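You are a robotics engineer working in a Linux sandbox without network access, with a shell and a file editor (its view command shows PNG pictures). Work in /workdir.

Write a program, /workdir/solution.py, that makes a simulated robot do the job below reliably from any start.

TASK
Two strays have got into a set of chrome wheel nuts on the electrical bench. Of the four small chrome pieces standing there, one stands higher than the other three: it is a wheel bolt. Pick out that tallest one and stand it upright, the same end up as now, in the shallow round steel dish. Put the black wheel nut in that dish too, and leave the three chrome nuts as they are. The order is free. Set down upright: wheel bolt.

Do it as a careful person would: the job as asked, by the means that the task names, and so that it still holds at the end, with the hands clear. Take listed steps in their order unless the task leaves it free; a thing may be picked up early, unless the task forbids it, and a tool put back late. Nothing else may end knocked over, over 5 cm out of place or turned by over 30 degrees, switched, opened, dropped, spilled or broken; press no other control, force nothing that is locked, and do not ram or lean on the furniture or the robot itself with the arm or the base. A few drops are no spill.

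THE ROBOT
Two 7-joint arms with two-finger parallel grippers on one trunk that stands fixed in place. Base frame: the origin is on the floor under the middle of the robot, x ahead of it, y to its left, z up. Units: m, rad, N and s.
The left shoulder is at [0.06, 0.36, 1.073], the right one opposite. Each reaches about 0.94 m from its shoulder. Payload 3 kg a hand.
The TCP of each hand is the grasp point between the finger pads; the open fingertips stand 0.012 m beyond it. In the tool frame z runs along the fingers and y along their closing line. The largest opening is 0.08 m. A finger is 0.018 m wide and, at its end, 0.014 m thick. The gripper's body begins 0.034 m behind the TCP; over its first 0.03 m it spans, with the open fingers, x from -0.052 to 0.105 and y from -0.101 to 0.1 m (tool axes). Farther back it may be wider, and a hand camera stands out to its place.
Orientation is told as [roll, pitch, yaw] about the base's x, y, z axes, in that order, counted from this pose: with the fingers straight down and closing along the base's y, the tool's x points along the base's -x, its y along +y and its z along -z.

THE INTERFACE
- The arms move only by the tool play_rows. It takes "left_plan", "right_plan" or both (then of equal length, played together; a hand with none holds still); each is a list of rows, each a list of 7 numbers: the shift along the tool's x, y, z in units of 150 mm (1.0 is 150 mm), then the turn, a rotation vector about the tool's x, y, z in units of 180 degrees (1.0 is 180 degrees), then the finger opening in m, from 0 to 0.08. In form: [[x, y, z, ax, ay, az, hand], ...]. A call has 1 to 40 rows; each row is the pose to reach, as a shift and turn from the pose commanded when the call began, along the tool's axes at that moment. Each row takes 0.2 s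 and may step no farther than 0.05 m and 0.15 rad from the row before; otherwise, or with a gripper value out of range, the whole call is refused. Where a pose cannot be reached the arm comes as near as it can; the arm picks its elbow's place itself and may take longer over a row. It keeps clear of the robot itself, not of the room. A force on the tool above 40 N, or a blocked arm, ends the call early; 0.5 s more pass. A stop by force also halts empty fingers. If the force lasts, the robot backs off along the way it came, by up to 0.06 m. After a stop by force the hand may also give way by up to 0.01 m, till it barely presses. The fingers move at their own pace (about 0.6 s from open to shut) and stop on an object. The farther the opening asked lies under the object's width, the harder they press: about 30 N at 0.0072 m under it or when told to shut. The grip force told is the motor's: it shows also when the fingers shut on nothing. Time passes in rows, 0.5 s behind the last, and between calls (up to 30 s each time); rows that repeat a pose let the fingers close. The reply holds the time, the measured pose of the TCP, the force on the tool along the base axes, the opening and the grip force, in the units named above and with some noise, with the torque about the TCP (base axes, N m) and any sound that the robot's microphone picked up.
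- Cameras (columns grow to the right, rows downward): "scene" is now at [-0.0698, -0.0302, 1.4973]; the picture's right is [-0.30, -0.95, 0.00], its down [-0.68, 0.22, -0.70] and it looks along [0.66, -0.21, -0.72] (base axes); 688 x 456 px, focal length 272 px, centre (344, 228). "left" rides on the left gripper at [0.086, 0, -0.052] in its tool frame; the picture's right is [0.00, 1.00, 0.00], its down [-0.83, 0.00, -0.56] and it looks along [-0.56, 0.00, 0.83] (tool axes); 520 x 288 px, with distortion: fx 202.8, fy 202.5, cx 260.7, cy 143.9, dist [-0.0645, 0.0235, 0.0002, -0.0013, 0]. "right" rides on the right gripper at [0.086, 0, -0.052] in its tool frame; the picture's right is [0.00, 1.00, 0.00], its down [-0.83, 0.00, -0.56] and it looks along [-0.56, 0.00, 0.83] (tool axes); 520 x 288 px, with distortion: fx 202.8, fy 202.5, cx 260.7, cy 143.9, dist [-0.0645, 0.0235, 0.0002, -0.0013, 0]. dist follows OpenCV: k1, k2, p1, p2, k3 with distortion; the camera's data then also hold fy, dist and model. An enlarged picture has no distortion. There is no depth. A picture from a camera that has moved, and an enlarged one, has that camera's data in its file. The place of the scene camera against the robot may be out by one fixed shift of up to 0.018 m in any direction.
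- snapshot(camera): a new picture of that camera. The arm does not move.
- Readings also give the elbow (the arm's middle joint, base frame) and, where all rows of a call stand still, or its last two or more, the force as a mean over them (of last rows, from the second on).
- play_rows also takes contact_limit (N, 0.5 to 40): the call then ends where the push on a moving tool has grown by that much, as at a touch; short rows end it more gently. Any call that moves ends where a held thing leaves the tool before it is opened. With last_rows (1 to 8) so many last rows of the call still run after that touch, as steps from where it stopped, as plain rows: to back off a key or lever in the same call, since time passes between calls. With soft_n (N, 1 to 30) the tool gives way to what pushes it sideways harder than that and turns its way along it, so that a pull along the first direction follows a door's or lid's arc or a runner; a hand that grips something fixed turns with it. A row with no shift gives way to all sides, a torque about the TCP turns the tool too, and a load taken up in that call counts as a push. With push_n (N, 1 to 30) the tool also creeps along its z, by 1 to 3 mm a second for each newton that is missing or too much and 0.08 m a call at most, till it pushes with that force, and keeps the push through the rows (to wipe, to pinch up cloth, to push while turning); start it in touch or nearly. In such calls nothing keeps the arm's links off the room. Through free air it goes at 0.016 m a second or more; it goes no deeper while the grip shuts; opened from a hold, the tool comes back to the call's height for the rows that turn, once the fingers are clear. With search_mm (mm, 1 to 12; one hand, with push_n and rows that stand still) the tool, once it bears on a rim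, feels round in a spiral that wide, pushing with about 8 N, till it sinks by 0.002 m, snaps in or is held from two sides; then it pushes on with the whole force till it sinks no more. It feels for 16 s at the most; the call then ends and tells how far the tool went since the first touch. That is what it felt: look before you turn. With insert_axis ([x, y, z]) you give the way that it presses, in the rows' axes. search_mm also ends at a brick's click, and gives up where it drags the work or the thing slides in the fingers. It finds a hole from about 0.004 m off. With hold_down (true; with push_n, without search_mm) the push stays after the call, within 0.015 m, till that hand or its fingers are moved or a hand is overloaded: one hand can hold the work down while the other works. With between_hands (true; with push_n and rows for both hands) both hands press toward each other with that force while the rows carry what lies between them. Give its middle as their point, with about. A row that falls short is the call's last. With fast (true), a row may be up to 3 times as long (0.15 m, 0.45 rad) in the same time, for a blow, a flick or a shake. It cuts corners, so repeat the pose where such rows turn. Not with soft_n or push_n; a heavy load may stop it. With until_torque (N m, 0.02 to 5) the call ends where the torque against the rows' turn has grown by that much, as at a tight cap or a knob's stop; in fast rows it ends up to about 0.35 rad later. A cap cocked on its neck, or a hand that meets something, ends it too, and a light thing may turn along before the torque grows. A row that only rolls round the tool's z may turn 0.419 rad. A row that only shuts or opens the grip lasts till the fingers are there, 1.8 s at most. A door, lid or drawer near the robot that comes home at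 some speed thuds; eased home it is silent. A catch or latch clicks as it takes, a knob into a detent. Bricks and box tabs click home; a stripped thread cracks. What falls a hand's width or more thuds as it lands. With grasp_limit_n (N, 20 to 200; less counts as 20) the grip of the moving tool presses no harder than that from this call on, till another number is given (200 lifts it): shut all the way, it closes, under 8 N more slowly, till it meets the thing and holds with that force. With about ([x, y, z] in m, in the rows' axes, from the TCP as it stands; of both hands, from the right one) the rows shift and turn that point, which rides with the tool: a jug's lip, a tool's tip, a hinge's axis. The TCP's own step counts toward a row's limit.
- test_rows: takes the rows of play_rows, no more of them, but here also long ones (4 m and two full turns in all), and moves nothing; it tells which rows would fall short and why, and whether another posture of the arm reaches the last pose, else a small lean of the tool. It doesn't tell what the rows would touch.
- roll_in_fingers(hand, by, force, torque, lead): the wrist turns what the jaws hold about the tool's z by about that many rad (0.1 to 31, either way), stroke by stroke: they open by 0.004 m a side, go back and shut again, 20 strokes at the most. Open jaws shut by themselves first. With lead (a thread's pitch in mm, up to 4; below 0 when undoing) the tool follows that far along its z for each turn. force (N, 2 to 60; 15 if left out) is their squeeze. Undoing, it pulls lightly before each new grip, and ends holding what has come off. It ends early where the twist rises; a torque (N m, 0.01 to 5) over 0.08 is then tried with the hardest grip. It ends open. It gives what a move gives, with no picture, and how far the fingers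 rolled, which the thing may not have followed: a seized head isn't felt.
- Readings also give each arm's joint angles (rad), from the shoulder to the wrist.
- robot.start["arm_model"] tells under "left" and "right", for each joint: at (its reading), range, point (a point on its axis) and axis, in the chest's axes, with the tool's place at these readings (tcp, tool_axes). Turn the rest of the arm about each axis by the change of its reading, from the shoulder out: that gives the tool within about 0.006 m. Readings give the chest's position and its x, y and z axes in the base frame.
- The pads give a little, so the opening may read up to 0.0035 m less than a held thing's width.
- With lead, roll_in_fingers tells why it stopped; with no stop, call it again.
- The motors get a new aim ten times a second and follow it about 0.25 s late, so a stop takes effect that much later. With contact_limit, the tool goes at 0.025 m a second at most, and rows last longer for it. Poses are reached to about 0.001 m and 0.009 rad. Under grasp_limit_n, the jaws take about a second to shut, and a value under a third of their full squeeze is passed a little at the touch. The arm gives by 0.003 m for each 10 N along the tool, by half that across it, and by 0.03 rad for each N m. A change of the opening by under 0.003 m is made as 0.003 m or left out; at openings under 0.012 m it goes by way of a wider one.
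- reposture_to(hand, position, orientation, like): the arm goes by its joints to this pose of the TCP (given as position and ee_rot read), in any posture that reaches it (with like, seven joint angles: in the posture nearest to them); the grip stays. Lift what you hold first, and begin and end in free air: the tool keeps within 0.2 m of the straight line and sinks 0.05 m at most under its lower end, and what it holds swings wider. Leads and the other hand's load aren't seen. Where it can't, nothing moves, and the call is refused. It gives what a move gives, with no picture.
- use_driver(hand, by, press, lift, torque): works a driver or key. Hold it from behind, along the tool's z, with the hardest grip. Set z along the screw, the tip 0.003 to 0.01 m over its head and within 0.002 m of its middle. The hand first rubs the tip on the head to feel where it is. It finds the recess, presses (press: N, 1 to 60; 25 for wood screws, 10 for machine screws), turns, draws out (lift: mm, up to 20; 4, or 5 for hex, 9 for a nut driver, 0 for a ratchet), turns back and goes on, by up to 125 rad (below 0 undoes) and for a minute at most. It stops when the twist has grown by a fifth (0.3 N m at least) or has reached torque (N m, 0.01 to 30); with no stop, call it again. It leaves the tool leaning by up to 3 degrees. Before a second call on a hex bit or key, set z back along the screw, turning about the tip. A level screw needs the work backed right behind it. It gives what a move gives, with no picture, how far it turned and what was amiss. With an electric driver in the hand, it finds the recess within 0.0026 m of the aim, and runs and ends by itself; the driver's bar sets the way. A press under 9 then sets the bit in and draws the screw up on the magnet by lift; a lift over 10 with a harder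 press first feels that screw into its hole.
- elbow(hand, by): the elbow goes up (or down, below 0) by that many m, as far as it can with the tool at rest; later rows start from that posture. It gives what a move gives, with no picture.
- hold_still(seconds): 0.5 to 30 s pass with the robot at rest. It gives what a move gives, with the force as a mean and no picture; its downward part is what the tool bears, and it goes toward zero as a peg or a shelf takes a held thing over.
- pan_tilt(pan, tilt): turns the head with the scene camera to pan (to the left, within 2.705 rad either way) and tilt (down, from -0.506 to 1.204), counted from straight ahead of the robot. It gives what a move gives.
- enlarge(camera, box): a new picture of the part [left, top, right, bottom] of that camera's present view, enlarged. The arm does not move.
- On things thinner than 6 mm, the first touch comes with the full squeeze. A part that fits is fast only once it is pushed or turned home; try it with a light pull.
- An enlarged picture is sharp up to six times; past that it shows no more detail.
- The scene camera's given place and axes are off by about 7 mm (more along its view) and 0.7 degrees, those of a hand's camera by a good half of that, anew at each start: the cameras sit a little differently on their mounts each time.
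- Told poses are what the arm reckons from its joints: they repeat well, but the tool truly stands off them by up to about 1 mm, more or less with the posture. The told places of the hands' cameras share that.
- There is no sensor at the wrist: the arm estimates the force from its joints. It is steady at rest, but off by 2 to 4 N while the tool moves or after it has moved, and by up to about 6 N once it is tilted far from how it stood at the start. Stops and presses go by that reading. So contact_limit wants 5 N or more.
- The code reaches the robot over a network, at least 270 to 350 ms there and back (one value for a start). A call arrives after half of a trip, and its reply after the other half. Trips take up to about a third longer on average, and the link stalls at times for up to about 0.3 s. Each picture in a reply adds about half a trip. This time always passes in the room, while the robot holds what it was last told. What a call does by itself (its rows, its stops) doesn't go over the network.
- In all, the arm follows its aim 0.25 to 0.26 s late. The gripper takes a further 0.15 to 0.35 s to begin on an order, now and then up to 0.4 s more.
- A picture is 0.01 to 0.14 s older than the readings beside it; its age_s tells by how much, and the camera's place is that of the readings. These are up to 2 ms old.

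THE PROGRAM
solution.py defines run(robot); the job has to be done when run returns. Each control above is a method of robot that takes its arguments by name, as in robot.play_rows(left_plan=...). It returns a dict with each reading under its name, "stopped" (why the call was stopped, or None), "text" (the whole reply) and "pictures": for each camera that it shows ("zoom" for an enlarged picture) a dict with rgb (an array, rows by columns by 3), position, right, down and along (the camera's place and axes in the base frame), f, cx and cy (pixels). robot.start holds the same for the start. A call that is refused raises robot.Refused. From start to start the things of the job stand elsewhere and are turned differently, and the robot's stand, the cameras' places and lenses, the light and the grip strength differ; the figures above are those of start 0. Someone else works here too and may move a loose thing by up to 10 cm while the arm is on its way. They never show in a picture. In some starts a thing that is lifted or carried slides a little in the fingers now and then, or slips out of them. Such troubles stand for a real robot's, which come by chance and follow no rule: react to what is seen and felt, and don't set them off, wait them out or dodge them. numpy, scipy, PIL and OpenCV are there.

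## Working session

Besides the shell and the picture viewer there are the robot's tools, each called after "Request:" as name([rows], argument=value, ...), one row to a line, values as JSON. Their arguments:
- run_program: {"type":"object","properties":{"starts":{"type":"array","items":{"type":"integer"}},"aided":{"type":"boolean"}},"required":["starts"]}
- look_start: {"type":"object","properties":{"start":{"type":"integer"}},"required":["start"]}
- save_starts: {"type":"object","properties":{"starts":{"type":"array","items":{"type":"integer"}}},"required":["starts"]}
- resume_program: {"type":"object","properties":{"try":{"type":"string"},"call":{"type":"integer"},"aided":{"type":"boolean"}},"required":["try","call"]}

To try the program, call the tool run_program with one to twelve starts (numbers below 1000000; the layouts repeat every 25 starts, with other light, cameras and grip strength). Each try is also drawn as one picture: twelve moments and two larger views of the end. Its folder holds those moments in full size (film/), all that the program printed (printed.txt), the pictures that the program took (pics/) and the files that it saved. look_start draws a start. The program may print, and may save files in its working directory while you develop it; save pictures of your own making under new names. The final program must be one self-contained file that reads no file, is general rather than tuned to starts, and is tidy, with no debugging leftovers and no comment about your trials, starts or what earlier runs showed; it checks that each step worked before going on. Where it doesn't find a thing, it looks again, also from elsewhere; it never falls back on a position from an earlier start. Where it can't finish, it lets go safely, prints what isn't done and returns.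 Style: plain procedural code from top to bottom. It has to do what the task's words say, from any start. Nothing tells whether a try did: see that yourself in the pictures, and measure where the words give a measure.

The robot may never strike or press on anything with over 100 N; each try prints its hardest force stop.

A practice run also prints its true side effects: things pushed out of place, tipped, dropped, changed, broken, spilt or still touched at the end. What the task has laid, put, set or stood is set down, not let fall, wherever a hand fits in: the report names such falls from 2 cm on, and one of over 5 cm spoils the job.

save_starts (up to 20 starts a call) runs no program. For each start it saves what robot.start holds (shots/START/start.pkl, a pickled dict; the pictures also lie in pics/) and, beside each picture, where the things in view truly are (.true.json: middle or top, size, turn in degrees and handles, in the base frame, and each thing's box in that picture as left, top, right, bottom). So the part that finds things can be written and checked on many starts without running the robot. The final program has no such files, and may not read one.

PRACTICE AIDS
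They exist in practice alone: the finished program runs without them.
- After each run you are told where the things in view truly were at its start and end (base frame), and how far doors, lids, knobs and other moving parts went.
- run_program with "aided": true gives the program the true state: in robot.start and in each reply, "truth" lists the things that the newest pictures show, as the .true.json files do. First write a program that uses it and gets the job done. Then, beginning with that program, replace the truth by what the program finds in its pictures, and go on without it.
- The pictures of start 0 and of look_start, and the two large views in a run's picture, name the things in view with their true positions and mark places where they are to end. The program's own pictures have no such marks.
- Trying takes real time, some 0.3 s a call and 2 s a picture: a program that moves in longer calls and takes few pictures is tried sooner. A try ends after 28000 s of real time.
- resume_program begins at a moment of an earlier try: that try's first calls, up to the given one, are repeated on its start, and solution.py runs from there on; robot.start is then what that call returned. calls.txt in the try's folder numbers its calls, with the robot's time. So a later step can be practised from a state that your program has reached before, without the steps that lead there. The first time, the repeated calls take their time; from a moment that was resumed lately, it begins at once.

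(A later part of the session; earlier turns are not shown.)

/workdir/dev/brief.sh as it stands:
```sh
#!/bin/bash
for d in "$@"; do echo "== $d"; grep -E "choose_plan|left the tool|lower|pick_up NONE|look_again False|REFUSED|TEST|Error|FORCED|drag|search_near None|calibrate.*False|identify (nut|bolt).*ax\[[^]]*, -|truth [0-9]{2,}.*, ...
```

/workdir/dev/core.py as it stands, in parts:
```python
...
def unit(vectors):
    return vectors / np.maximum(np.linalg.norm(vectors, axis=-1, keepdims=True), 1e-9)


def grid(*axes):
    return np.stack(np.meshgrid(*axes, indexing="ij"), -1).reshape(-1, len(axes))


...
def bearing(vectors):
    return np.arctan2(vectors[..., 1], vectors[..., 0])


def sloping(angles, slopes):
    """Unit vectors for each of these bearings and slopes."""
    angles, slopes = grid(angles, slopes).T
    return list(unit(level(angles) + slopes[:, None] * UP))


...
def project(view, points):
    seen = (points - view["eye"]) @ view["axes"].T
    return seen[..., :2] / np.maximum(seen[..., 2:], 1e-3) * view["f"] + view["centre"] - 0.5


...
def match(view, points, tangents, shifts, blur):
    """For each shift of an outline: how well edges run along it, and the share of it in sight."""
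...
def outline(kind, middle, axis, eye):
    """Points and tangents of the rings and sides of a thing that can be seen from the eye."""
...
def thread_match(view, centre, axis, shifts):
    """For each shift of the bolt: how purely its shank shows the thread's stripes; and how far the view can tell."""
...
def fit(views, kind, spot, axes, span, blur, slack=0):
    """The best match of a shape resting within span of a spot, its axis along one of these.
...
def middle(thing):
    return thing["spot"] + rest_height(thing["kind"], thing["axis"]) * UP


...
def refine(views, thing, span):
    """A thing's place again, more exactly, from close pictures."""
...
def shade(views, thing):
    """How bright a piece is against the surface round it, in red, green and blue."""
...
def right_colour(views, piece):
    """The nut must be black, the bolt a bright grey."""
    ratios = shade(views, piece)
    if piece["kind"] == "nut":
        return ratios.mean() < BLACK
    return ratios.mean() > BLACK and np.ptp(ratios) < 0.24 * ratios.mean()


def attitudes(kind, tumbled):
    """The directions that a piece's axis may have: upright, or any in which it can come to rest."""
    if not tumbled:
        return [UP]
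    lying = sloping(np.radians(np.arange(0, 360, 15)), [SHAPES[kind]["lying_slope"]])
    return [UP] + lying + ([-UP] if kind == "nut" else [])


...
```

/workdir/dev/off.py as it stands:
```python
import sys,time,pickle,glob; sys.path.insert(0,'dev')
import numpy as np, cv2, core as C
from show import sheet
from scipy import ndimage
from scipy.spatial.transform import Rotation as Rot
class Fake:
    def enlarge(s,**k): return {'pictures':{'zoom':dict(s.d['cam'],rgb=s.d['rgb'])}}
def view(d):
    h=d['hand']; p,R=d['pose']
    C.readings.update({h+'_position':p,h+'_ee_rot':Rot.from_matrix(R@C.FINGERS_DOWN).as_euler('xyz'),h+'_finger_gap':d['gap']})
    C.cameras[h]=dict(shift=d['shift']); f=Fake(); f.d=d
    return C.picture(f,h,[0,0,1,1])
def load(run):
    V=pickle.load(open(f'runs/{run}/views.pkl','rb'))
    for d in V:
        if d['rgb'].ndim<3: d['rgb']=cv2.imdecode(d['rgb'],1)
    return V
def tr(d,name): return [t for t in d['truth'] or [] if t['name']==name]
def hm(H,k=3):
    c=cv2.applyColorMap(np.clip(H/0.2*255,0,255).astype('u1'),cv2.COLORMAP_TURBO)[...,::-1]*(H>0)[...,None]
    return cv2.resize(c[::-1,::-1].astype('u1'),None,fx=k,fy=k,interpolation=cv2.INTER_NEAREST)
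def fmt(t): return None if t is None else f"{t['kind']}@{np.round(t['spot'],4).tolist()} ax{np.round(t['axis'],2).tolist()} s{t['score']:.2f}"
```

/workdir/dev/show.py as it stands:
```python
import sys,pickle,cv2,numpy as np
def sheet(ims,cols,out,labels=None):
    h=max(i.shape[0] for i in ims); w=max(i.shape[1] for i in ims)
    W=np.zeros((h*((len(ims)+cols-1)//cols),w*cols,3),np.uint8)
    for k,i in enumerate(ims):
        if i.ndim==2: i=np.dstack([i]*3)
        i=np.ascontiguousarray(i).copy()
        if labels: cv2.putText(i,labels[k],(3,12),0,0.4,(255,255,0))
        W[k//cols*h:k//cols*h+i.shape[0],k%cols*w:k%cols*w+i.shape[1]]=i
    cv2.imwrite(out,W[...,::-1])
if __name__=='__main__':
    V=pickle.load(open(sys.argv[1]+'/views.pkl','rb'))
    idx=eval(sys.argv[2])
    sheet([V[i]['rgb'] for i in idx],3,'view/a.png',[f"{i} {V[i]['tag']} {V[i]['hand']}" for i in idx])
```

View /workdir/view/a.png

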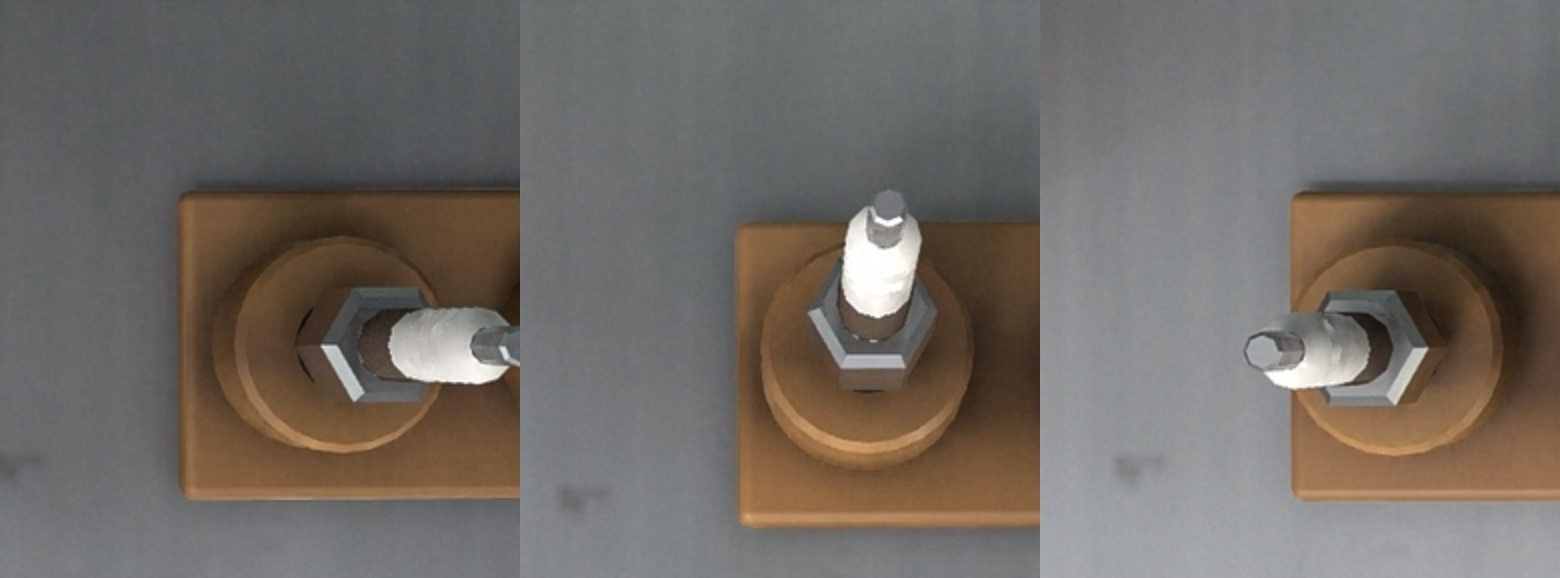

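```bash
cd /workdir && cp /tmp/s_a.py solution.py
```

```text
(no output)
```

Request:
resume_program(try="015_start56", call=202, aided=true)

```text
start 56: the program ran to its end; ended at 920 s after 282 calls; force stops 0; side effects: wheel bolt tipped; picture: runs/020_start56/film.png
truly, at the start (base frame, m): wheel bolt middle [0.811, 0.227, 0.884], turned -38.0 degrees; top dish top [0.916, 0.073, 0.874], turned 43.0 degrees; black wheel nut middle [0.796, -0.045, 0.875], turned 168.0 degrees; chrome wheel nut middle [0.77, 0.392, 0.875], turned 0.0 degrees; chrome wheel nut middle [0.77, 0.292, 0.875], turned 0.0 degrees; sooty spark plug middle [0.89, 0.305, 0.907], turned 0.0 degrees; sooty spark plug middle [0.89, 0.25, 0.907], turned 0.0 degrees; chrome wheel nut middle [0.77, 0.092, 0.875], turned 0.0 degrees; new spark plug middle [0.89, 0.195, 0.907], turned 0.0 degrees; spark plug stand middle [0.89, 0.25, 0.871], turned -90.0 degrees
truly, at the end (base frame, m): wheel bolt middle [0.721, -0.016, 0.868], turned -28.0 degrees; top dish top [0.916, 0.073, 0.874], turned 43.0 degrees; black wheel nut middle [0.901, 0.083, 0.889], turned 150.0 degrees; chrome wheel nut middle [0.77, 0.392, 0.875], turned 0.0 degrees; rusty long bolt middle [0.79, 0.685, 0.87], turned -90.0 degrees; motorcycle battery middle [0.89, -0.65, 0.919], turned -90.0 degrees; chrome wheel nut middle [0.77, 0.292, 0.875], turned 0.0 degrees; red charger clip middle [0.885, -0.52, 0.871], turned -90.0 degrees; rusty long bolt middle [0.847, 0.685, 0.87], turned -84.0 degrees; degreaser dab can middle [0.94, 0.46, 0.897], turned -90.0 degrees
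truly, parts that move: blast guard turns from 0 (shut) to 100 (open) degrees: -0 at the start, -0 to -0 on the way, -0 at the end; grinder stop key slides from 0 (shut) to 4 (open) mm: -0 at the start, -0 to -0 on the way, -0 at the end; plug spark key slides from 0 (shut) to 4 (open) mm: -0 at the start, -0 to -0 on the way, -0 at the end; fluid tester probe slides from 0 (shut) to 70 (open) mm: 0 at the start, 0 to 0 on the way, 0 at the end; fluid test key slides from 0 (shut) to 4 (open) mm: -0 at the start, -0 to -0 on the way, -0 at the end; bulbs drawer slides from 0 (shut) to 374 (open) mm: 0 at the start, 0 to 0 on the way, 0 at the end; grinder start key slides from 0 (shut) to 4 (open) mm: -0 at the start, -0 to -0 on the way, -0 at the end; grinder wheels turns from 0 (shut) to 360 (open) degrees: 0 at the start, 0 to 0 on the way, 0 at the end
Not done: the black wheel nut was not seen set down in the dish as asked.
Not done: the wheel bolt was not seen set down in the dish as asked.
```

```bash
cd /workdir && W=2500 dev/brief.sh runs/020_start56; grep -E "candidates|identify|refine" runs/020_start56/log.txt | cut -c1-260 | sed -n 5,16p
```

```text
== runs/020_start56
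id bolt@[0.8495, 0.2204] ax[0.96, -0.26, 0.1] s0.67|bolt shift left grip -0.018/0.5 L 0.0 0.0 room 2.1 10.5 v43|pick_up NONE v45|truth 46 wheel bolt ([0.846, 0.221, 0.87], 86)|id bolt@[0.8491, 0.2228] ax[0.98, -0.19, 0.1] s0.65|bolt shift left grip -0.018/0.5 L 0.0 0.0 room 2.2 14.1 v51|pick_up NONE v53|truth 54 wheel bolt ([0.847, 0.221, 0.87], 86)|id bolt@[0.8509, 0.2221] ax[0.98, -0.19, 0.1] s0.66|bolt shift left grip -0.018/0.0 L 0.175 0.175 room 1.2 29.4 v59|lower True dz 0.3|truth 62 wheel bolt ([0.744, 0.2, 0.868], 96)|id bolt@[0.7462, 0.2005] ax[-0.77, -0.63, -0.1] s0.63|bolt shift left grip 0.012/0.0 L -0.087 -0.087 room 12.6 27.5 v67|lower True dz 1.9|truth 70 wheel bolt ([0.763, 0.0, 0.868], 96)|id bolt@[0.7645, 0.0005] ax[-0.75, -0.66, -0.1] s0.60|bolt stand left grip 0.012/0.0 L -0.873 0.798 room 3.3 1.8 v75|row 4 (left hand) SLIP|truth 78 wheel bolt ([0.76, -0.006, 0.868], 96)|id bolt@[0.7607, -0.008] ax[-0.73, -0.68, -0.1] s0.59|bolt stand left grip 0.012/0.0 L -0.873 0.798 room 3.3 1.8 v83|row 10 (left hand) SLIP|truth 86 wheel bolt ([0.721, -0.016, 0.868], 96)|search_near None v91|look_again False v91|

 435.1 candidates 36 seeds: bolt@[0.7718, 0.2935, 0.86] ax[0.0, 0.0, 1.0] s0.42 | bolt@[0.7718, 0.3918, 0.86] ax[0.0, 0.0, 1.0] s0.37 | bolt@[0.7718, 0.0935, 0.86] ax[0.0, 0.0, 1.0] s0.33 [0.4s v28]
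 450.4 identify none bolt [0.1s v31]
 460.5 identify none bolt [0.1s v34]
 468.9 identify none bolt [0.1s v37]
 477.7 identify none bolt [0.0s v40]
 477.7 candidates 94 seeds: bolt@[0.7718, 0.2935, 0.86] ax[0.0, 0.0, 1.0] s0.42 | bolt@[0.7718, 0.3918, 0.86] ax[0.0, 0.0, 1.0] s0.37 | bolt@[0.7718, 0.0935, 0.86] ax[0.0, 0.0, 1.0] s0.33 [20.7s v40]
 506.0 identify bolt@[0.8495, 0.2204, 0.86] ax[0.96, -0.26, 0.1] s0.67 shade [0.73, 0.7, 0.65] asnut 0.33 [1.0s v43]
 514.4 refine bolt@[0.8494, 0.2197, 0.86] ax[0.96, -0.26, 0.1] s0.70 moved 0.7 [0.1s v44]
 520.3 refine bolt@[0.8487, 0.2189, 0.86] ax[0.96, -0.26, 0.1] s0.55 moved 1.1 [0.1s v45]
 536.4 candidates 88 seeds: bolt@[0.7716, 0.2924, 0.86] ax[0.0, 0.0, 1.0] s0.40 | bolt@[0.8974, 0.1834, 0.86] ax[0.0, 0.0, 1.0] s0.40 | bolt@[0.8496, 0.2214, 0.86] ax[0.96, -0.26, -0.1] s0.38 [18.8s v48]
 563.0 identify bolt@[0.8491, 0.2228, 0.86] ax[0.98, -0.19, 0.1] s0.65 shade [0.72, 0.7, 0.65] asnut 0.36 [1.1s v51]
 574.0 refine bolt@[0.847, 0.22, 0.86] ax[0.98, -0.19, 0.1] s0.57 moved 3.5 [0.1s v52]
```

```bash
cd /workdir; sed -n '/^ 506.0/,$p' runs/020_start56/log.txt | cut -c1-250 | grep -v "^ *[0-9.]* *\(transfer\|look_again True\|inspect_dish\)" | head -90; python - <<'E'
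import sys; sys.path.insert(0,'dev')
from off import *
V=load('020_start56'); print(len(V))
idx=[44,45,53,86,87,88,89,90,91]
sheet([V[i]['rgb'] for i in idx],3,'view/a.png',[str(i) for i in idx])
E
```

```text
 506.0 identify bolt@[0.8495, 0.2204, 0.86] ax[0.96, -0.26, 0.1] s0.67 shade [0.73, 0.7, 0.65] asnut 0.33 [1.0s v43]
 506.0 survey dish@[0.9184, 0.0743, 0.86] ax[0.0, 0.0, 1.0] s0.79 front 0.694 | nut@[0.9036, 0.0848, 0.874] ax[0.0, 0.0, 1.0] s0.87 | bolt@[0.8495, 0.2204, 0.86] ax[0.96, -0.26, 0.1] s0.67 [39.9s v43]
 511.5 choose_plan bolt shift left cost 2.84 short 0.0 grip -0.018/0.5 pick [0.832, 0.225, 0.873, -2.903, 0.0] place [0.782, 0.197, 0.873, -0.175, 0.0] room 2.1 10.5 [0.3s v43]
 514.4 refine bolt@[0.8494, 0.2197, 0.86] ax[0.96, -0.26, 0.1] s0.70 moved 0.7 [0.1s v44]
 520.3 refine bolt@[0.8487, 0.2189, 0.86] ax[0.96, -0.26, 0.1] s0.55 moved 1.1 [0.1s v45]
 522.4 set_fingers 0.000 -> 0.0227 [0.0s v45]
 523.9 set_fingers 0.041 -> 0.0417 [0.0s v45]
 523.9 pick_up NONE [0.2s v45]
 531.9    truth 46 wheel bolt ([0.846, 0.221, 0.87], 86)
 536.4 candidates 88 seeds: bolt@[0.7716, 0.2924, 0.86] ax[0.0, 0.0, 1.0] s0.40 | bolt@[0.8974, 0.1834, 0.86] ax[0.0, 0.0, 1.0] s0.40 | bolt@[0.8496, 0.2214, 0.86] ax[0.96, -0.26, -0.1] s0.38 [18.8s v48]
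 563.0 identify bolt@[0.8491, 0.2228, 0.86] ax[0.98, -0.19, 0.1] s0.65 shade [0.72, 0.7, 0.65] asnut 0.36 [1.1s v51]
 563.0 search_near bolt@[0.8491, 0.2228, 0.86] ax[0.98, -0.19, 0.1] s0.65 [20.0s v51]
 570.9 choose_plan bolt shift left cost 2.85 short 0.0 grip -0.018/0.5 pick [0.832, 0.226, 0.873, 0.305, 0.0] place [0.776, 0.234, 0.873, -2.269, 0.0] room 2.2 14.1 [0.4s v51]
 574.0 refine bolt@[0.847, 0.22, 0.86] ax[0.98, -0.19, 0.1] s0.57 moved 3.5 [0.1s v52]
 580.0 refine bolt@[0.8483, 0.2215, 0.86] ax[0.98, -0.19, 0.1] s0.54 moved 1.6 [0.1s v53]
 582.2 set_fingers 0.000 -> 0.023 [0.0s v53]
 583.6 set_fingers 0.041 -> 0.042 [0.0s v53]
 583.6 pick_up NONE [0.2s v53]
 594.7    truth 54 wheel bolt ([0.847, 0.221, 0.87], 86)
 599.2 candidates 88 seeds: bolt@[0.7714, 0.2931, 0.86] ax[0.0, 0.0, 1.0] s0.40 | bolt@[0.8986, 0.1835, 0.86] ax[0.0, 0.0, 1.0] s0.39 | bolt@[0.8508, 0.2221, 0.86] ax[0.96, -0.26, -0.1] s0.37 [21.6s v56]
 630.8 identify bolt@[0.8509, 0.2221, 0.86] ax[0.98, -0.19, 0.1] s0.66 shade [0.75, 0.72, 0.67] asnut 0.36 [1.1s v59]
 630.8 search_near bolt@[0.8509, 0.2221, 0.86] ax[0.98, -0.19, 0.1] s0.66 [22.8s v59]
 638.7 choose_plan bolt shift left cost 2.73 short 0.0 grip -0.018/0.0 pick [0.833, 0.226, 0.874, -0.195, 0.175] place [0.758, 0.212, 0.874, -2.443, 0.175] room 1.2 29.4 [0.3s v59]
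 641.6 refine bolt@[0.8481, 0.2207, 0.86] ax[0.98, -0.19, 0.1] s0.49 moved 3.1 [0.1s v60]
 647.4 refine bolt@[0.8511, 0.2199, 0.86] ax[0.98, -0.19, 0.1] s0.57 moved 2.3 [0.1s v61]
 649.4 set_fingers 0.000 -> 0.0182 [0.0s v61]
 649.4 pick_up ok [0.2s v61]
 649.4 route 25 rows z 27 63 70 65 70 75 55 44 44 [0.0s v61]
 657.0    STOP stopped in row 16 (left hand): the force on the tool changed by as much as was asked; the 
 661.0 follow FAIL left miss [0.0003, 0.0001, 0.0043, -0.0014, -0.0035] gap 0.0182 F [1.1, 0.6, 1.4] {'contact_limit': 5} J  [0.0s v61]
 661.0 lower True dz 0.3 F [1.1, 0.6, 1.4] [0.0s v61]
 662.4 set_fingers 0.027 -> 0.0272 [0.0s v61]
 671.0    truth 62 wheel bolt ([0.744, 0.2, 0.868], 96)
 675.5 candidates 70 seeds: bolt@[0.7732, 0.0936, 0.86] ax[0.0, 0.0, 1.0] s0.41 | bolt@[0.7718, 0.2924, 0.86] ax[0.0, 0.0, 1.0] s0.38 | bolt@[0.7422, 0.2032, 0.86] ax[-0.7, -0.7, -0.1] s0.36 [15.4s v64]
 701.0 identify bolt@[0.7462, 0.2005, 0.86] ax[-0.77, -0.63, -0.1] s0.63 shade [0.91, 0.88, 0.84] asnut 0.36 [1.2s v67]
 701.0 search_near bolt@[0.7462, 0.2005, 0.86] ax[-0.77, -0.63, -0.1] s0.63 [16.7s v67]
 707.4 choose_plan bolt shift left cost 1.39 short 0.0 grip 0.012/0.0 pick [0.737, 0.193, 0.874, -2.456, -0.087] place [0.755, -0.008, 0.874, -2.443, -0.087] room 12.6 27.5 [1.1s v67]
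 710.3 refine bolt@[0.7448, 0.2011, 0.86] ax[-0.77, -0.63, -0.1] s0.48 moved 1.5 [0.1s v68]
 716.3 refine bolt@[0.7436, 0.1991, 0.86] ax[-0.77, -0.63, -0.1] s0.44 moved 2.4 [0.1s v69]
 718.3 set_fingers 0.000 -> 0.0106 [0.0s v69]
 718.3 pick_up ok [0.2s v69]
 718.3 route 18 rows z 26 64 109 154 159 134 [0.0s v69]
 727.5    STOP stopped in row 15 (left hand): the force on the tool changed by as much as was asked; the 
 731.3 follow FAIL left miss [0.0001, -0.0002, 0.0059, 0.0056, 0.0003] gap 0.0106 F [0.5, 0.7, 1.9] {'contact_limit': 5} J  [0.0s v69]
 731.3 lower True dz 1.9 F [0.5, 0.7, 1.9] [0.0s v69]
 732.9 set_fingers 0.020 -> 0.0207 [0.0s v69]
 745.6    truth 70 wheel bolt ([0.763, 0.0, 0.868], 96)
 750.2 candidates 70 seeds: bolt@[0.7596, 0.0019, 0.86] ax[-0.7, -0.7, -0.1] s0.39 | bolt@[0.7702, 0.0905, 0.86] ax[0.0, 0.0, 1.0] s0.34 [16.2s v72]
 780.1 identify bolt@[0.7645, 0.0005, 0.86] ax[-0.75, -0.66, -0.1] s0.60 shade [0.9, 0.88, 0.84] asnut 0.35 [1.1s v75]
 780.1 search_near bolt@[0.7645, 0.0005, 0.86] ax[-0.75, -0.66, -0.1] s0.60 [17.4s v75]
 784.6 choose_plan bolt stand left cost 1.95 short 0.0 grip 0.012/0.0 pick [0.756, -0.007, 0.876, -2.423, -0.873] place [0.786, -0.012, 0.895, -1.745, 0.798] room 3.3 1.8 [0.2s v75]
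 787.5 refine bolt@[0.7638, 0.0004, 0.86] ax[-0.75, -0.66, -0.1] s0.59 moved 0.7 [0.1s v76]
 793.7 refine bolt@[0.7652, -0.001, 0.86] ax[-0.68, -0.73, -0.1] s0.44 moved 2.0 [0.1s v77]
 795.9 set_fingers 0.000 -> 0.0109 [0.0s v77]
 795.9 pick_up ok [0.2s v77]
 795.9 route 19 rows z 26 48 51 55 59 63 75 [0.0s v77]
 795.9    STOP stopped in row 4 (left hand): the held thing left the tool; the commanded pose is now the 
 797.4 follow FAIL left miss [-0.0351, 0.0035, -0.0273, -0.6468, -1.5938] gap 0.0 F [0.7, 0.9, -1.1] {} J  [0.0s v77]
 799.0 set_fingers 0.020 -> 0.0199 [0.0s v77]
 812.6    truth 78 wheel bolt ([0.76, -0.006, 0.868], 96)
 817.1 candidates 70 seeds: bolt@[0.7565, -0.0052, 0.86] ax[-0.7, -0.7, -0.1] s0.39 | bolt@[0.7713, 0.0918, 0.86] ax[0.0, 0.0, 1.0] s0.35 [16.7s v80]
 842.5 identify bolt@[0.7607, -0.008, 0.86] ax[-0.73, -0.68, -0.1] s0.59 shade [0.92, 0.9, 0.86] asnut 0.33 [1.1s v83]
 842.5 search_near bolt@[0.7607, -0.008, 0.86] ax[-0.73, -0.68, -0.1] s0.59 [17.8s v83]
 852.5 choose_plan bolt stand left cost 1.95 short 0.0 grip 0.012/0.0 pick [0.752, -0.016, 0.876, -2.39, -0.873] place [0.786, -0.012, 0.895, -1.745, 0.798] room 3.3 1.8 [0.2s v83]
 855.4 refine bolt@[0.7614, -0.0053, 0.86] ax[-0.7, -0.7, -0.1] s0.56 moved 2.8 [0.1s v84]
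 861.4 refine bolt@[0.7601, -0.0067, 0.86] ax[-0.68, -0.73, -0.1] s0.45 moved 1.9 [0.1s v85]
 863.6 set_fingers 0.000 -> 0.0109 [0.0s v85]
 863.6 pick_up ok [0.2s v85]
 863.6 route 18 rows z 26 48 52 56 60 64 [0.0s v85]
 863.6    STOP stopped in row 10 (left hand): the held thing left the tool; the commanded pose is now the
 866.2 follow FAIL left miss [-0.038, -0.0008, -0.0194, -0.3397, -0.9128] gap 0.0 F [0.8, 1.1, -0.9] {} J  [0.0s v85]
 867.8 set_fingers 0.020 -> 0.0199 [0.0s v85]
 880.7    truth 86 wheel bolt ([0.721, -0.016, 0.868], 96)
 885.2 candidates 70 seeds: bolt@[0.7709, 0.0917, 0.86] ax[0.0, 0.0, 1.0] s0.40 | bolt@[0.7245, -0.0193, 0.86] ax[-0.26, -0.96, -0.1] s0.32 [17.7s v88]
 912.6 identify none bolt [1.1s v91]
 912.6 search_near None [18.9s v91]
 912.6 look_again False [18.9s v91]
 919.4 END
92
```

View /workdir/view/a.png

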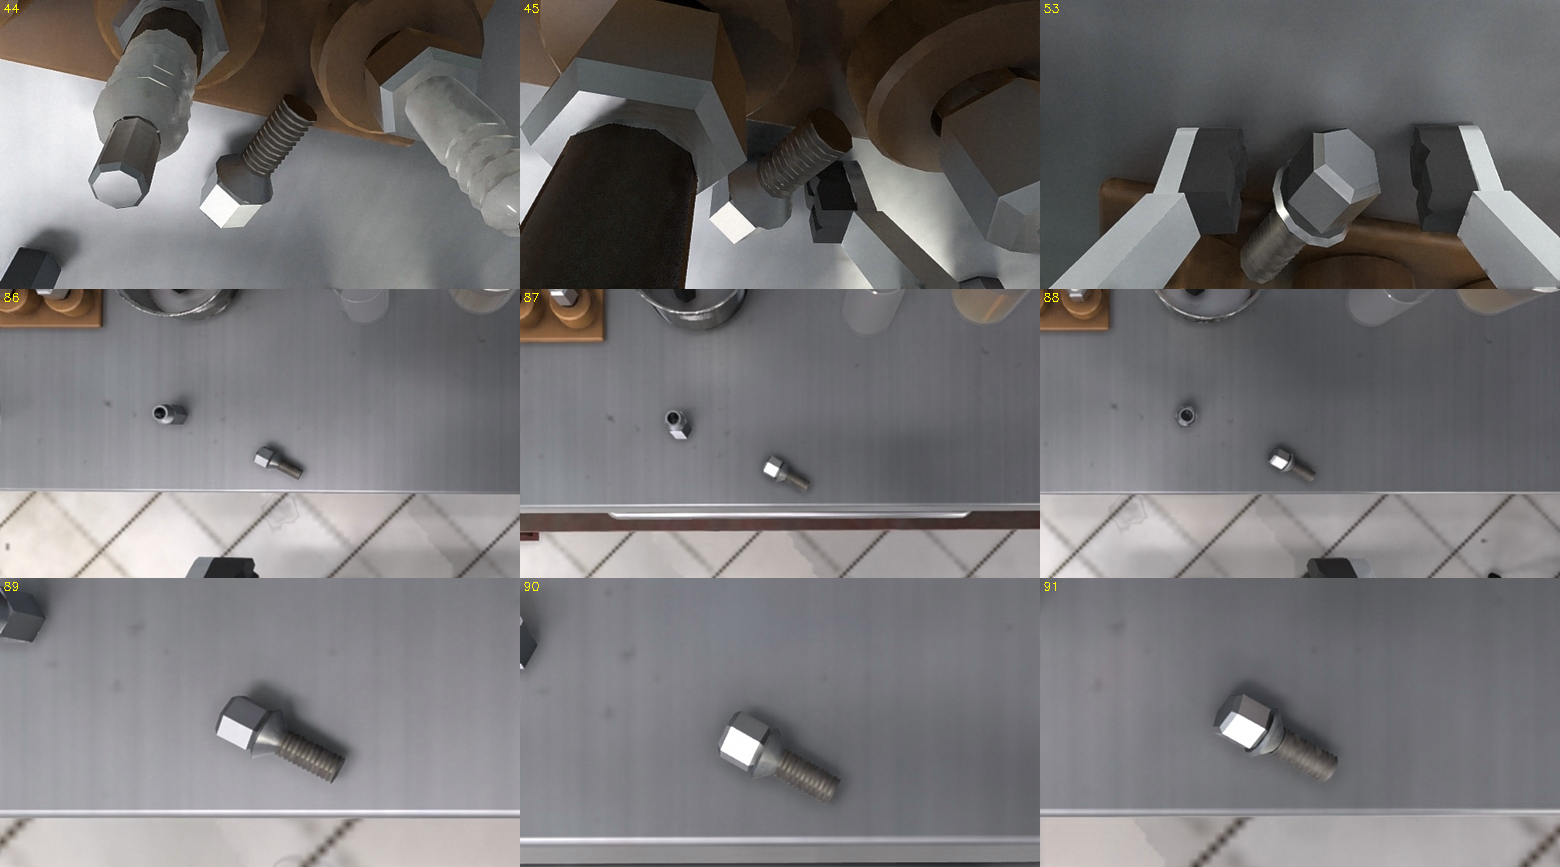

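```bash
cd /workdir && cat > /tmp/q2.py <<'E'
import sys; sys.path.insert(0,'/workdir/dev')
from off import *
V=load('020_start56'); W=[view(V[i]) for i in (89,90,91)]
sp=np.array([0.7245,-0.0193,0.86])
p=C.fit(W,'bolt',sp,C.attitudes('bolt',True),0.014,0.0012); print(fmt(p),C.shade(W,p),C.right_colour(W,p)); p=C.refine(W,p,0.004); print(fmt(p))
for ax in C.sloping([C.bearing(p['axis'])],[-0.5,-0.3,0.1,0.3,0.5]): print(fmt(C.refine(W,dict(p,axis=ax),0.006)))
ims=[]
def draw(w,p):
    im=w['rgb'].copy(); pts,_=C.outline('bolt',C.middle(p),p['axis'],w['eye'])
    im=cv2.resize(im,None,fx=3,fy=3); U=((C.project(w,pts)+0.5)*3).astype(int)
    for u in U: cv2.circle(im,tuple(u),2,(0,255,0),-1)
    x,y=np.clip(U.mean(0).astype(int)-[260,230],0,None); return im[y:y+460,x:x+520]
for w in W:
    q=C.refine([w],p,0.004); ims.append(draw(w,q)); print(fmt(q), C.thread_match(w,C.middle(q),q['axis'],np.zeros((1,3))), C.match(w,*C.outline('bolt',C.middle(q),q['axis'],w['eye']),np.zeros((1,3)),0.0006))
for i,sp,ax in [(60,[0.8509,0.2221],[0.98,-0.19,0.1]),(68,[0.7462,0.2005],[-0.77,-0.63,-0.1]),(84,[0.7607,-0.008],[-0.73,-0.68,-0.1])]:
    w=view(V[i]); q=C.refine([w],dict(kind='bolt',spot=np.r_[sp,0.86],axis=C.unit(np.array(ax))),0.014); ims.append(draw(w,q)); print(fmt(q), C.thread_match(w,C.middle(q),q['axis'],np.zeros((1,3))), C.match(w,*C.outline('bolt',C.middle(q),q['axis'],w['eye']),np.zeros((1,3)),0.0006))
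sheet(ims,3,'view/a.png')
E
python /tmp/q2.py; cat /tmp/lying.py | head -50
```

```text
bolt@[0.7217, -0.0179, 0.86] ax[-0.5, -0.86, -0.1] s0.37 [0.78865979 0.77340171 0.73954098] True
bolt@[0.7217, -0.0179, 0.86] ax[-0.47, -0.88, -0.1] s0.47
bolt@[0.7222, -0.0186, 0.86] ax[-0.45, -0.77, -0.45] s0.31
bolt@[0.721, -0.0179, 0.86] ax[-0.42, -0.86, -0.29] s0.36
bolt@[0.7217, -0.0179, 0.86] ax[-0.44, -0.89, 0.1] s0.41
bolt@[0.721, -0.0201, 0.86] ax[-0.45, -0.85, 0.29] s0.27
bolt@[0.7232, -0.0179, 0.86] ax[-0.34, -0.83, 0.45] s0.25
bolt@[0.721, -0.0186, 0.86] ax[-0.44, -0.89, -0.1] s0.60 (array([0.61419773]), np.float64(0.4)) (array([0.59347826]), array([1.], dtype=float32))
bolt@[0.7217, -0.0179, 0.86] ax[-0.47, -0.88, -0.1] s0.46 (array([0.56189475]), np.float64(0.4)) (array([0.38899234]), array([1.], dtype=float32))
bolt@[0.721, -0.0159, 0.86] ax[-0.55, -0.83, -0.1] s0.42 (array([0.24987296]), np.float64(0.4)) (array([0.53295526]), array([1.], dtype=float32))
bolt@[0.8481, 0.2207, 0.86] ax[0.98, -0.19, 0.1] s0.48 (array([0.22314157]), np.float64(0.4)) (array([0.6562222]), array([1.], dtype=float32))
bolt@[0.7448, 0.2011, 0.86] ax[-0.77, -0.63, -0.1] s0.48 (array([0.51807612]), np.float64(0.4)) (array([0.45303386]), array([1.], dtype=float32))
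bolt@[0.7614, -0.0053, 0.86] ax[-0.71, -0.7, -0.1] s0.56 (array([0.58901378]), np.float64(0.4)) (array([0.54659874]), array([1.], dtype=float32))
import sys; sys.path.insert(0,'/workdir/dev')
from off import *
L=[]
V=load('011_start26')
def truth_piece(t,sign):
    a=np.radians(t['yaw']+90*sign); return dict(kind='bolt',spot=np.array(t['centre'][:2]+[0.86]),axis=C.lying_axes('bolt',np.array([a]))[0])
for i in (46,47,48,97,98,99): L.append((view(V[i]),dict(kind='bolt',spot=np.array([0.7225,0.163,0.86]),axis=C.lying_axes('bolt',np.array([2.356]))[0])))
for r,sp,ang in [('007_start28',[0.8111,0.077],0.33),('007_start31',[0.8502,0.2221],-0.16),('007_start37',[0.641,0.413],0.68),('007_start38',[0.648,-0.153],-0.75),('007_start39',[0.7334,0.0735],1.96)]:
    W=pickle.load(open(f'runs/{r}/views.pkl','rb'))
    d=[d for d in W if d['tag']=='lyingz'][1]; d['shift']=np.zeros(3)
    L.append((view(d),dict(kind='bolt',spot=np.array(sp+[0.86]),axis=C.lying_axes('bolt',np.array([ang]))[0])))
if __name__=='__main__':
  for v,t in L:
    P,T,w=C.thread(C.middle(t),t['axis'],v); depth=np.mean((P-v['eye'])@v['axes'][2])
    out=[round(float(C.match(v,P,T,np.zeros((1,3)),b)[0][0]),2) for b in (0.0001,0.0002,0.0003,0.0004)]
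    sight=v['eye']-C.middle(t); near=C.unit(sight-(sight@t['axis'])*t['axis']); side=np.cross(t['axis'],near)
    z=np.linspace(0.001,0.021,80); a=np.linspace(-0.6,0.6,7)[:,None,None]
    Q=C.middle(t)+z[None,:,None]*t['axis']+0.006*(np.cos(a)*near+np.sin(a)*side)
    g=C.sample(v['rgb'].astype('f4').mean(2),C.project(v,Q)).mean(0); g-=ndimage.gaussian_filter1d(g,6)
    ps=np.arange(0.0014,0.003,0.00002); amp=np.array([abs(g@np.exp(2j*np.pi*z/p))**2*2/len(g)/(g@g) for p in ps])
    print(f"mm/px {1000*depth/v['f']:.2f} w {w:.2f}",out,f"std {g.std():.1f} pitch {1000*ps[amp.argmax()]:.2f} purity {amp.max():.2f}")
```

View /workdir/view/a.png

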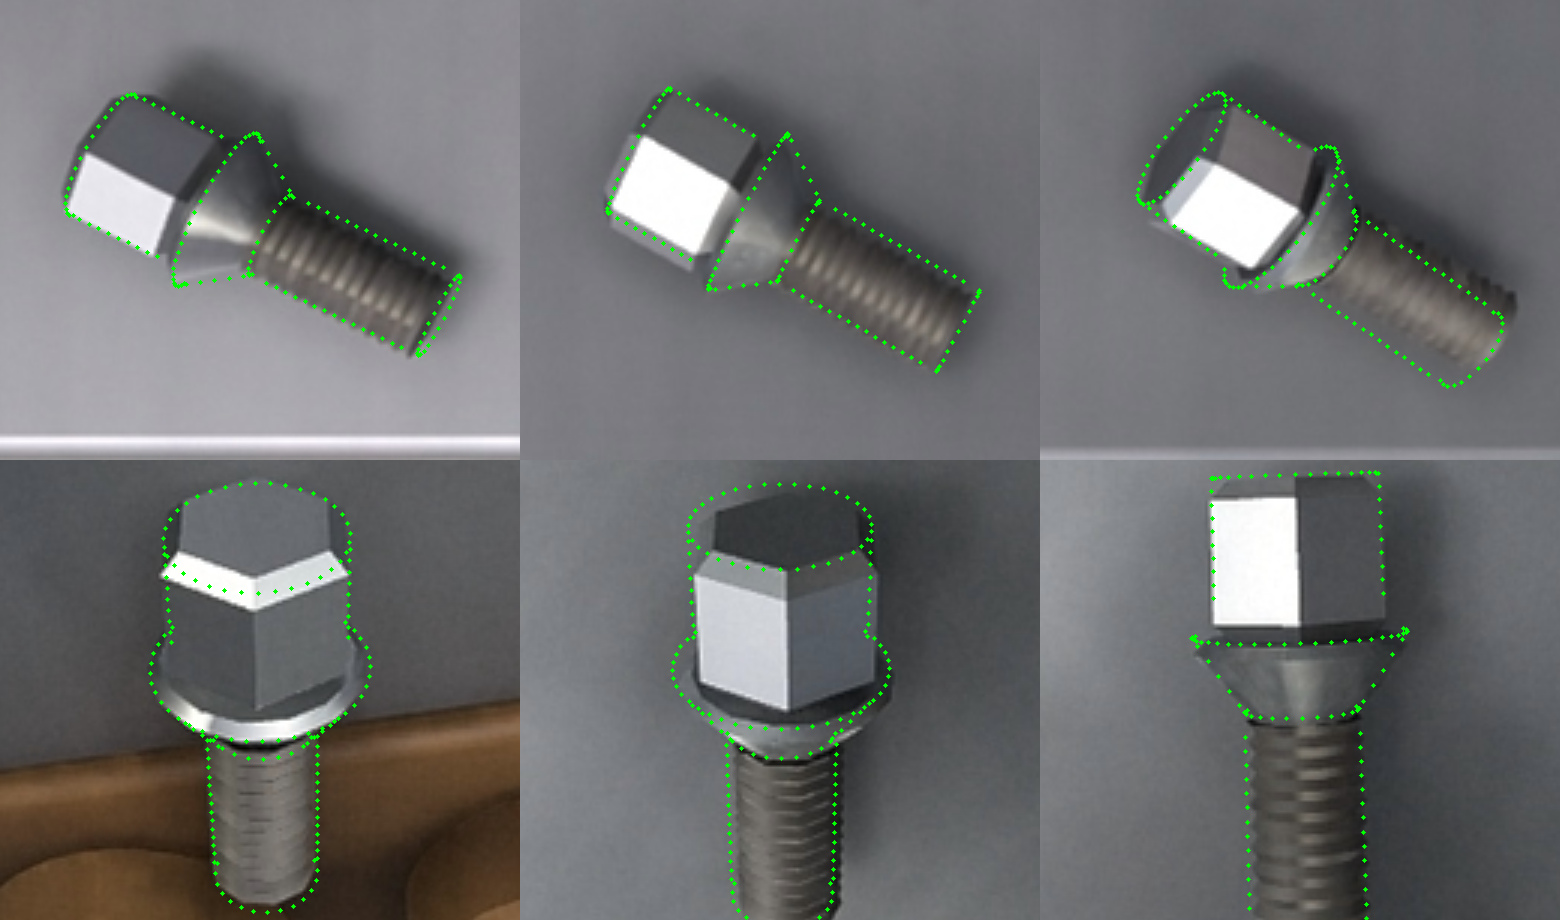

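```bash
cd /workdir && cat > /tmp/q5.py <<'E'
import sys; sys.path.insert(0,'/workdir/dev')
from off import *
import multiprocessing as mp
def job(run):
    V=load(run); out=[]; i=0
    while i+2<len(V):
        if not all(V[i+k]['tag'] in('confirm','inspect_dish') for k in range(3)): i+=1; continue
        W=[view(V[i+k]) for k in range(3)]; tag=V[i]['tag']; i+=3
        # the point that the views look at
        P=[]
        for w in W:
            h,wd=w['grey'].shape; d=np.r_[(np.array([wd/2,h/2])-w['centre'])/w['f'],1]@w['axes']; P.append(w['eye']+d*(0.88-w['eye'][2])/d[2])
        sp=np.r_[np.median(P,0)[:2],0.86]
        T=[t for k in range(3) for t in tr(V[i-3+k],'wheel bolt')]
        near=T and np.hypot(*(np.array(T[0]['centre'][:2])-sp[:2]))<0.05
        lying=bool(near and T[0]['tilt']>50)
        seeds=[sp] if tag=='confirm' else sp+C.grid([-0.026,0,0.026],[-0.026,0,0.026],[0.014])
        ax=C.attitudes('bolt',True)[1:]
        p=max((C.fit(W,'bolt',s,ax,0.014,0.0012) for s in seeds),key=lambda p:p['score']); s0=p['score']; p=C.refine(W,p,0.004)
        best=max([p['score']]+[C.refine(W,dict(p,axis=a),0.006)['score'] for a in C.sloping([C.bearing(p['axis'])],[-0.5,-0.3,0.1,0.3,0.5])])
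        out.append((lying,bool(near),tag,round(s0,2),round(best,2),bool(C.right_colour(W,p)),run,i-3,np.round(p['spot'][:2],2).tolist()))
    return out
if __name__=='__main__':
    runs=['016_start56','017_start53','018_start53','019_start56','020_start56','014_start29','014_start32','014_start30','014_start33','014_start25','013_start7','013_start12']
    R=sum(mp.Pool(2).map(job,runs,1),[])
    print('true',sorted(r[4] for r in R if r[0]), 'coarse',sorted(r[3] for r in R if r[0]))
    for r in sorted([r for r in R if not r[0]],key=lambda r:-r[4])[:16]: print(r)
    print(len(R))
E
OMP_NUM_THREADS=1 python /tmp/q5.py | sed 's/np.float64//g'
```

```text
true [(0.47), (0.59), (0.59), (0.6), (0.61), (0.61), (0.63), (0.63), (0.64), (0.64), (0.64), (0.65), (0.65), (0.66), (0.66), (0.68), (0.68), (0.68), (0.68), (0.7), (0.7), (0.72), (0.74)] coarse [(0.36), (0.38), (0.38), (0.38), (0.39), (0.4), (0.4), (0.45), (0.47), (0.49), (0.51), (0.52), (0.55), (0.56), (0.57), (0.58), (0.58), (0.58), (0.59), (0.6), (0.61), (0.61), (0.71)]
(False, False, 'inspect_dish', (0.26), (0.28), True, '018_start53', 46, [0.92, -0.06])
(False, False, 'inspect_dish', (0.25), (0.27), True, '018_start53', 26, [0.92, -0.05])
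(False, False, 'inspect_dish', (0.26), (0.27), True, '018_start53', 57, [0.92, -0.05])
(False, False, 'inspect_dish', (0.26), (0.27), True, '020_start56', 26, [0.9, 0.1])
(False, False, 'inspect_dish', (0.26), (0.26), True, '016_start56', 26, [0.9, 0.07])
(False, False, 'inspect_dish', (0.26), (0.26), True, '017_start53', 26, [0.92, -0.05])
(False, True, 'inspect_dish', (0.26), (0.26), True, '014_start29', 90, [0.81, -0.01])
(False, False, 'inspect_dish', (0.28), (0.26), True, '013_start12', 38, [0.84, 0.02])
(False, False, 'inspect_dish', (0.26), (0.25), True, '019_start56', 26, [0.9, 0.07])
(False, False, 'inspect_dish', (0.23), (0.25), True, '014_start29', 57, [0.81, -0.02])
(False, False, 'inspect_dish', (0.23), (0.25), True, '013_start7', 45, [0.8, -0.04])
(False, True, 'inspect_dish', (0.25), (0.25), True, '013_start7', 51, [0.8, -0.04])
(False, False, 'inspect_dish', (0.2), (0.24), True, '014_start30', 58, [0.76, -0.01])
(False, True, 'inspect_dish', (0.24), (0.24), True, '014_start30', 81, [0.76, -0.05])
(False, True, 'inspect_dish', (0.29), (0.24), True, '013_start12', 44, [0.84, 0.02])
(False, False, 'inspect_dish', (0.19), (0.23), True, '014_start30', 53, [0.76, -0.01])
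120
```

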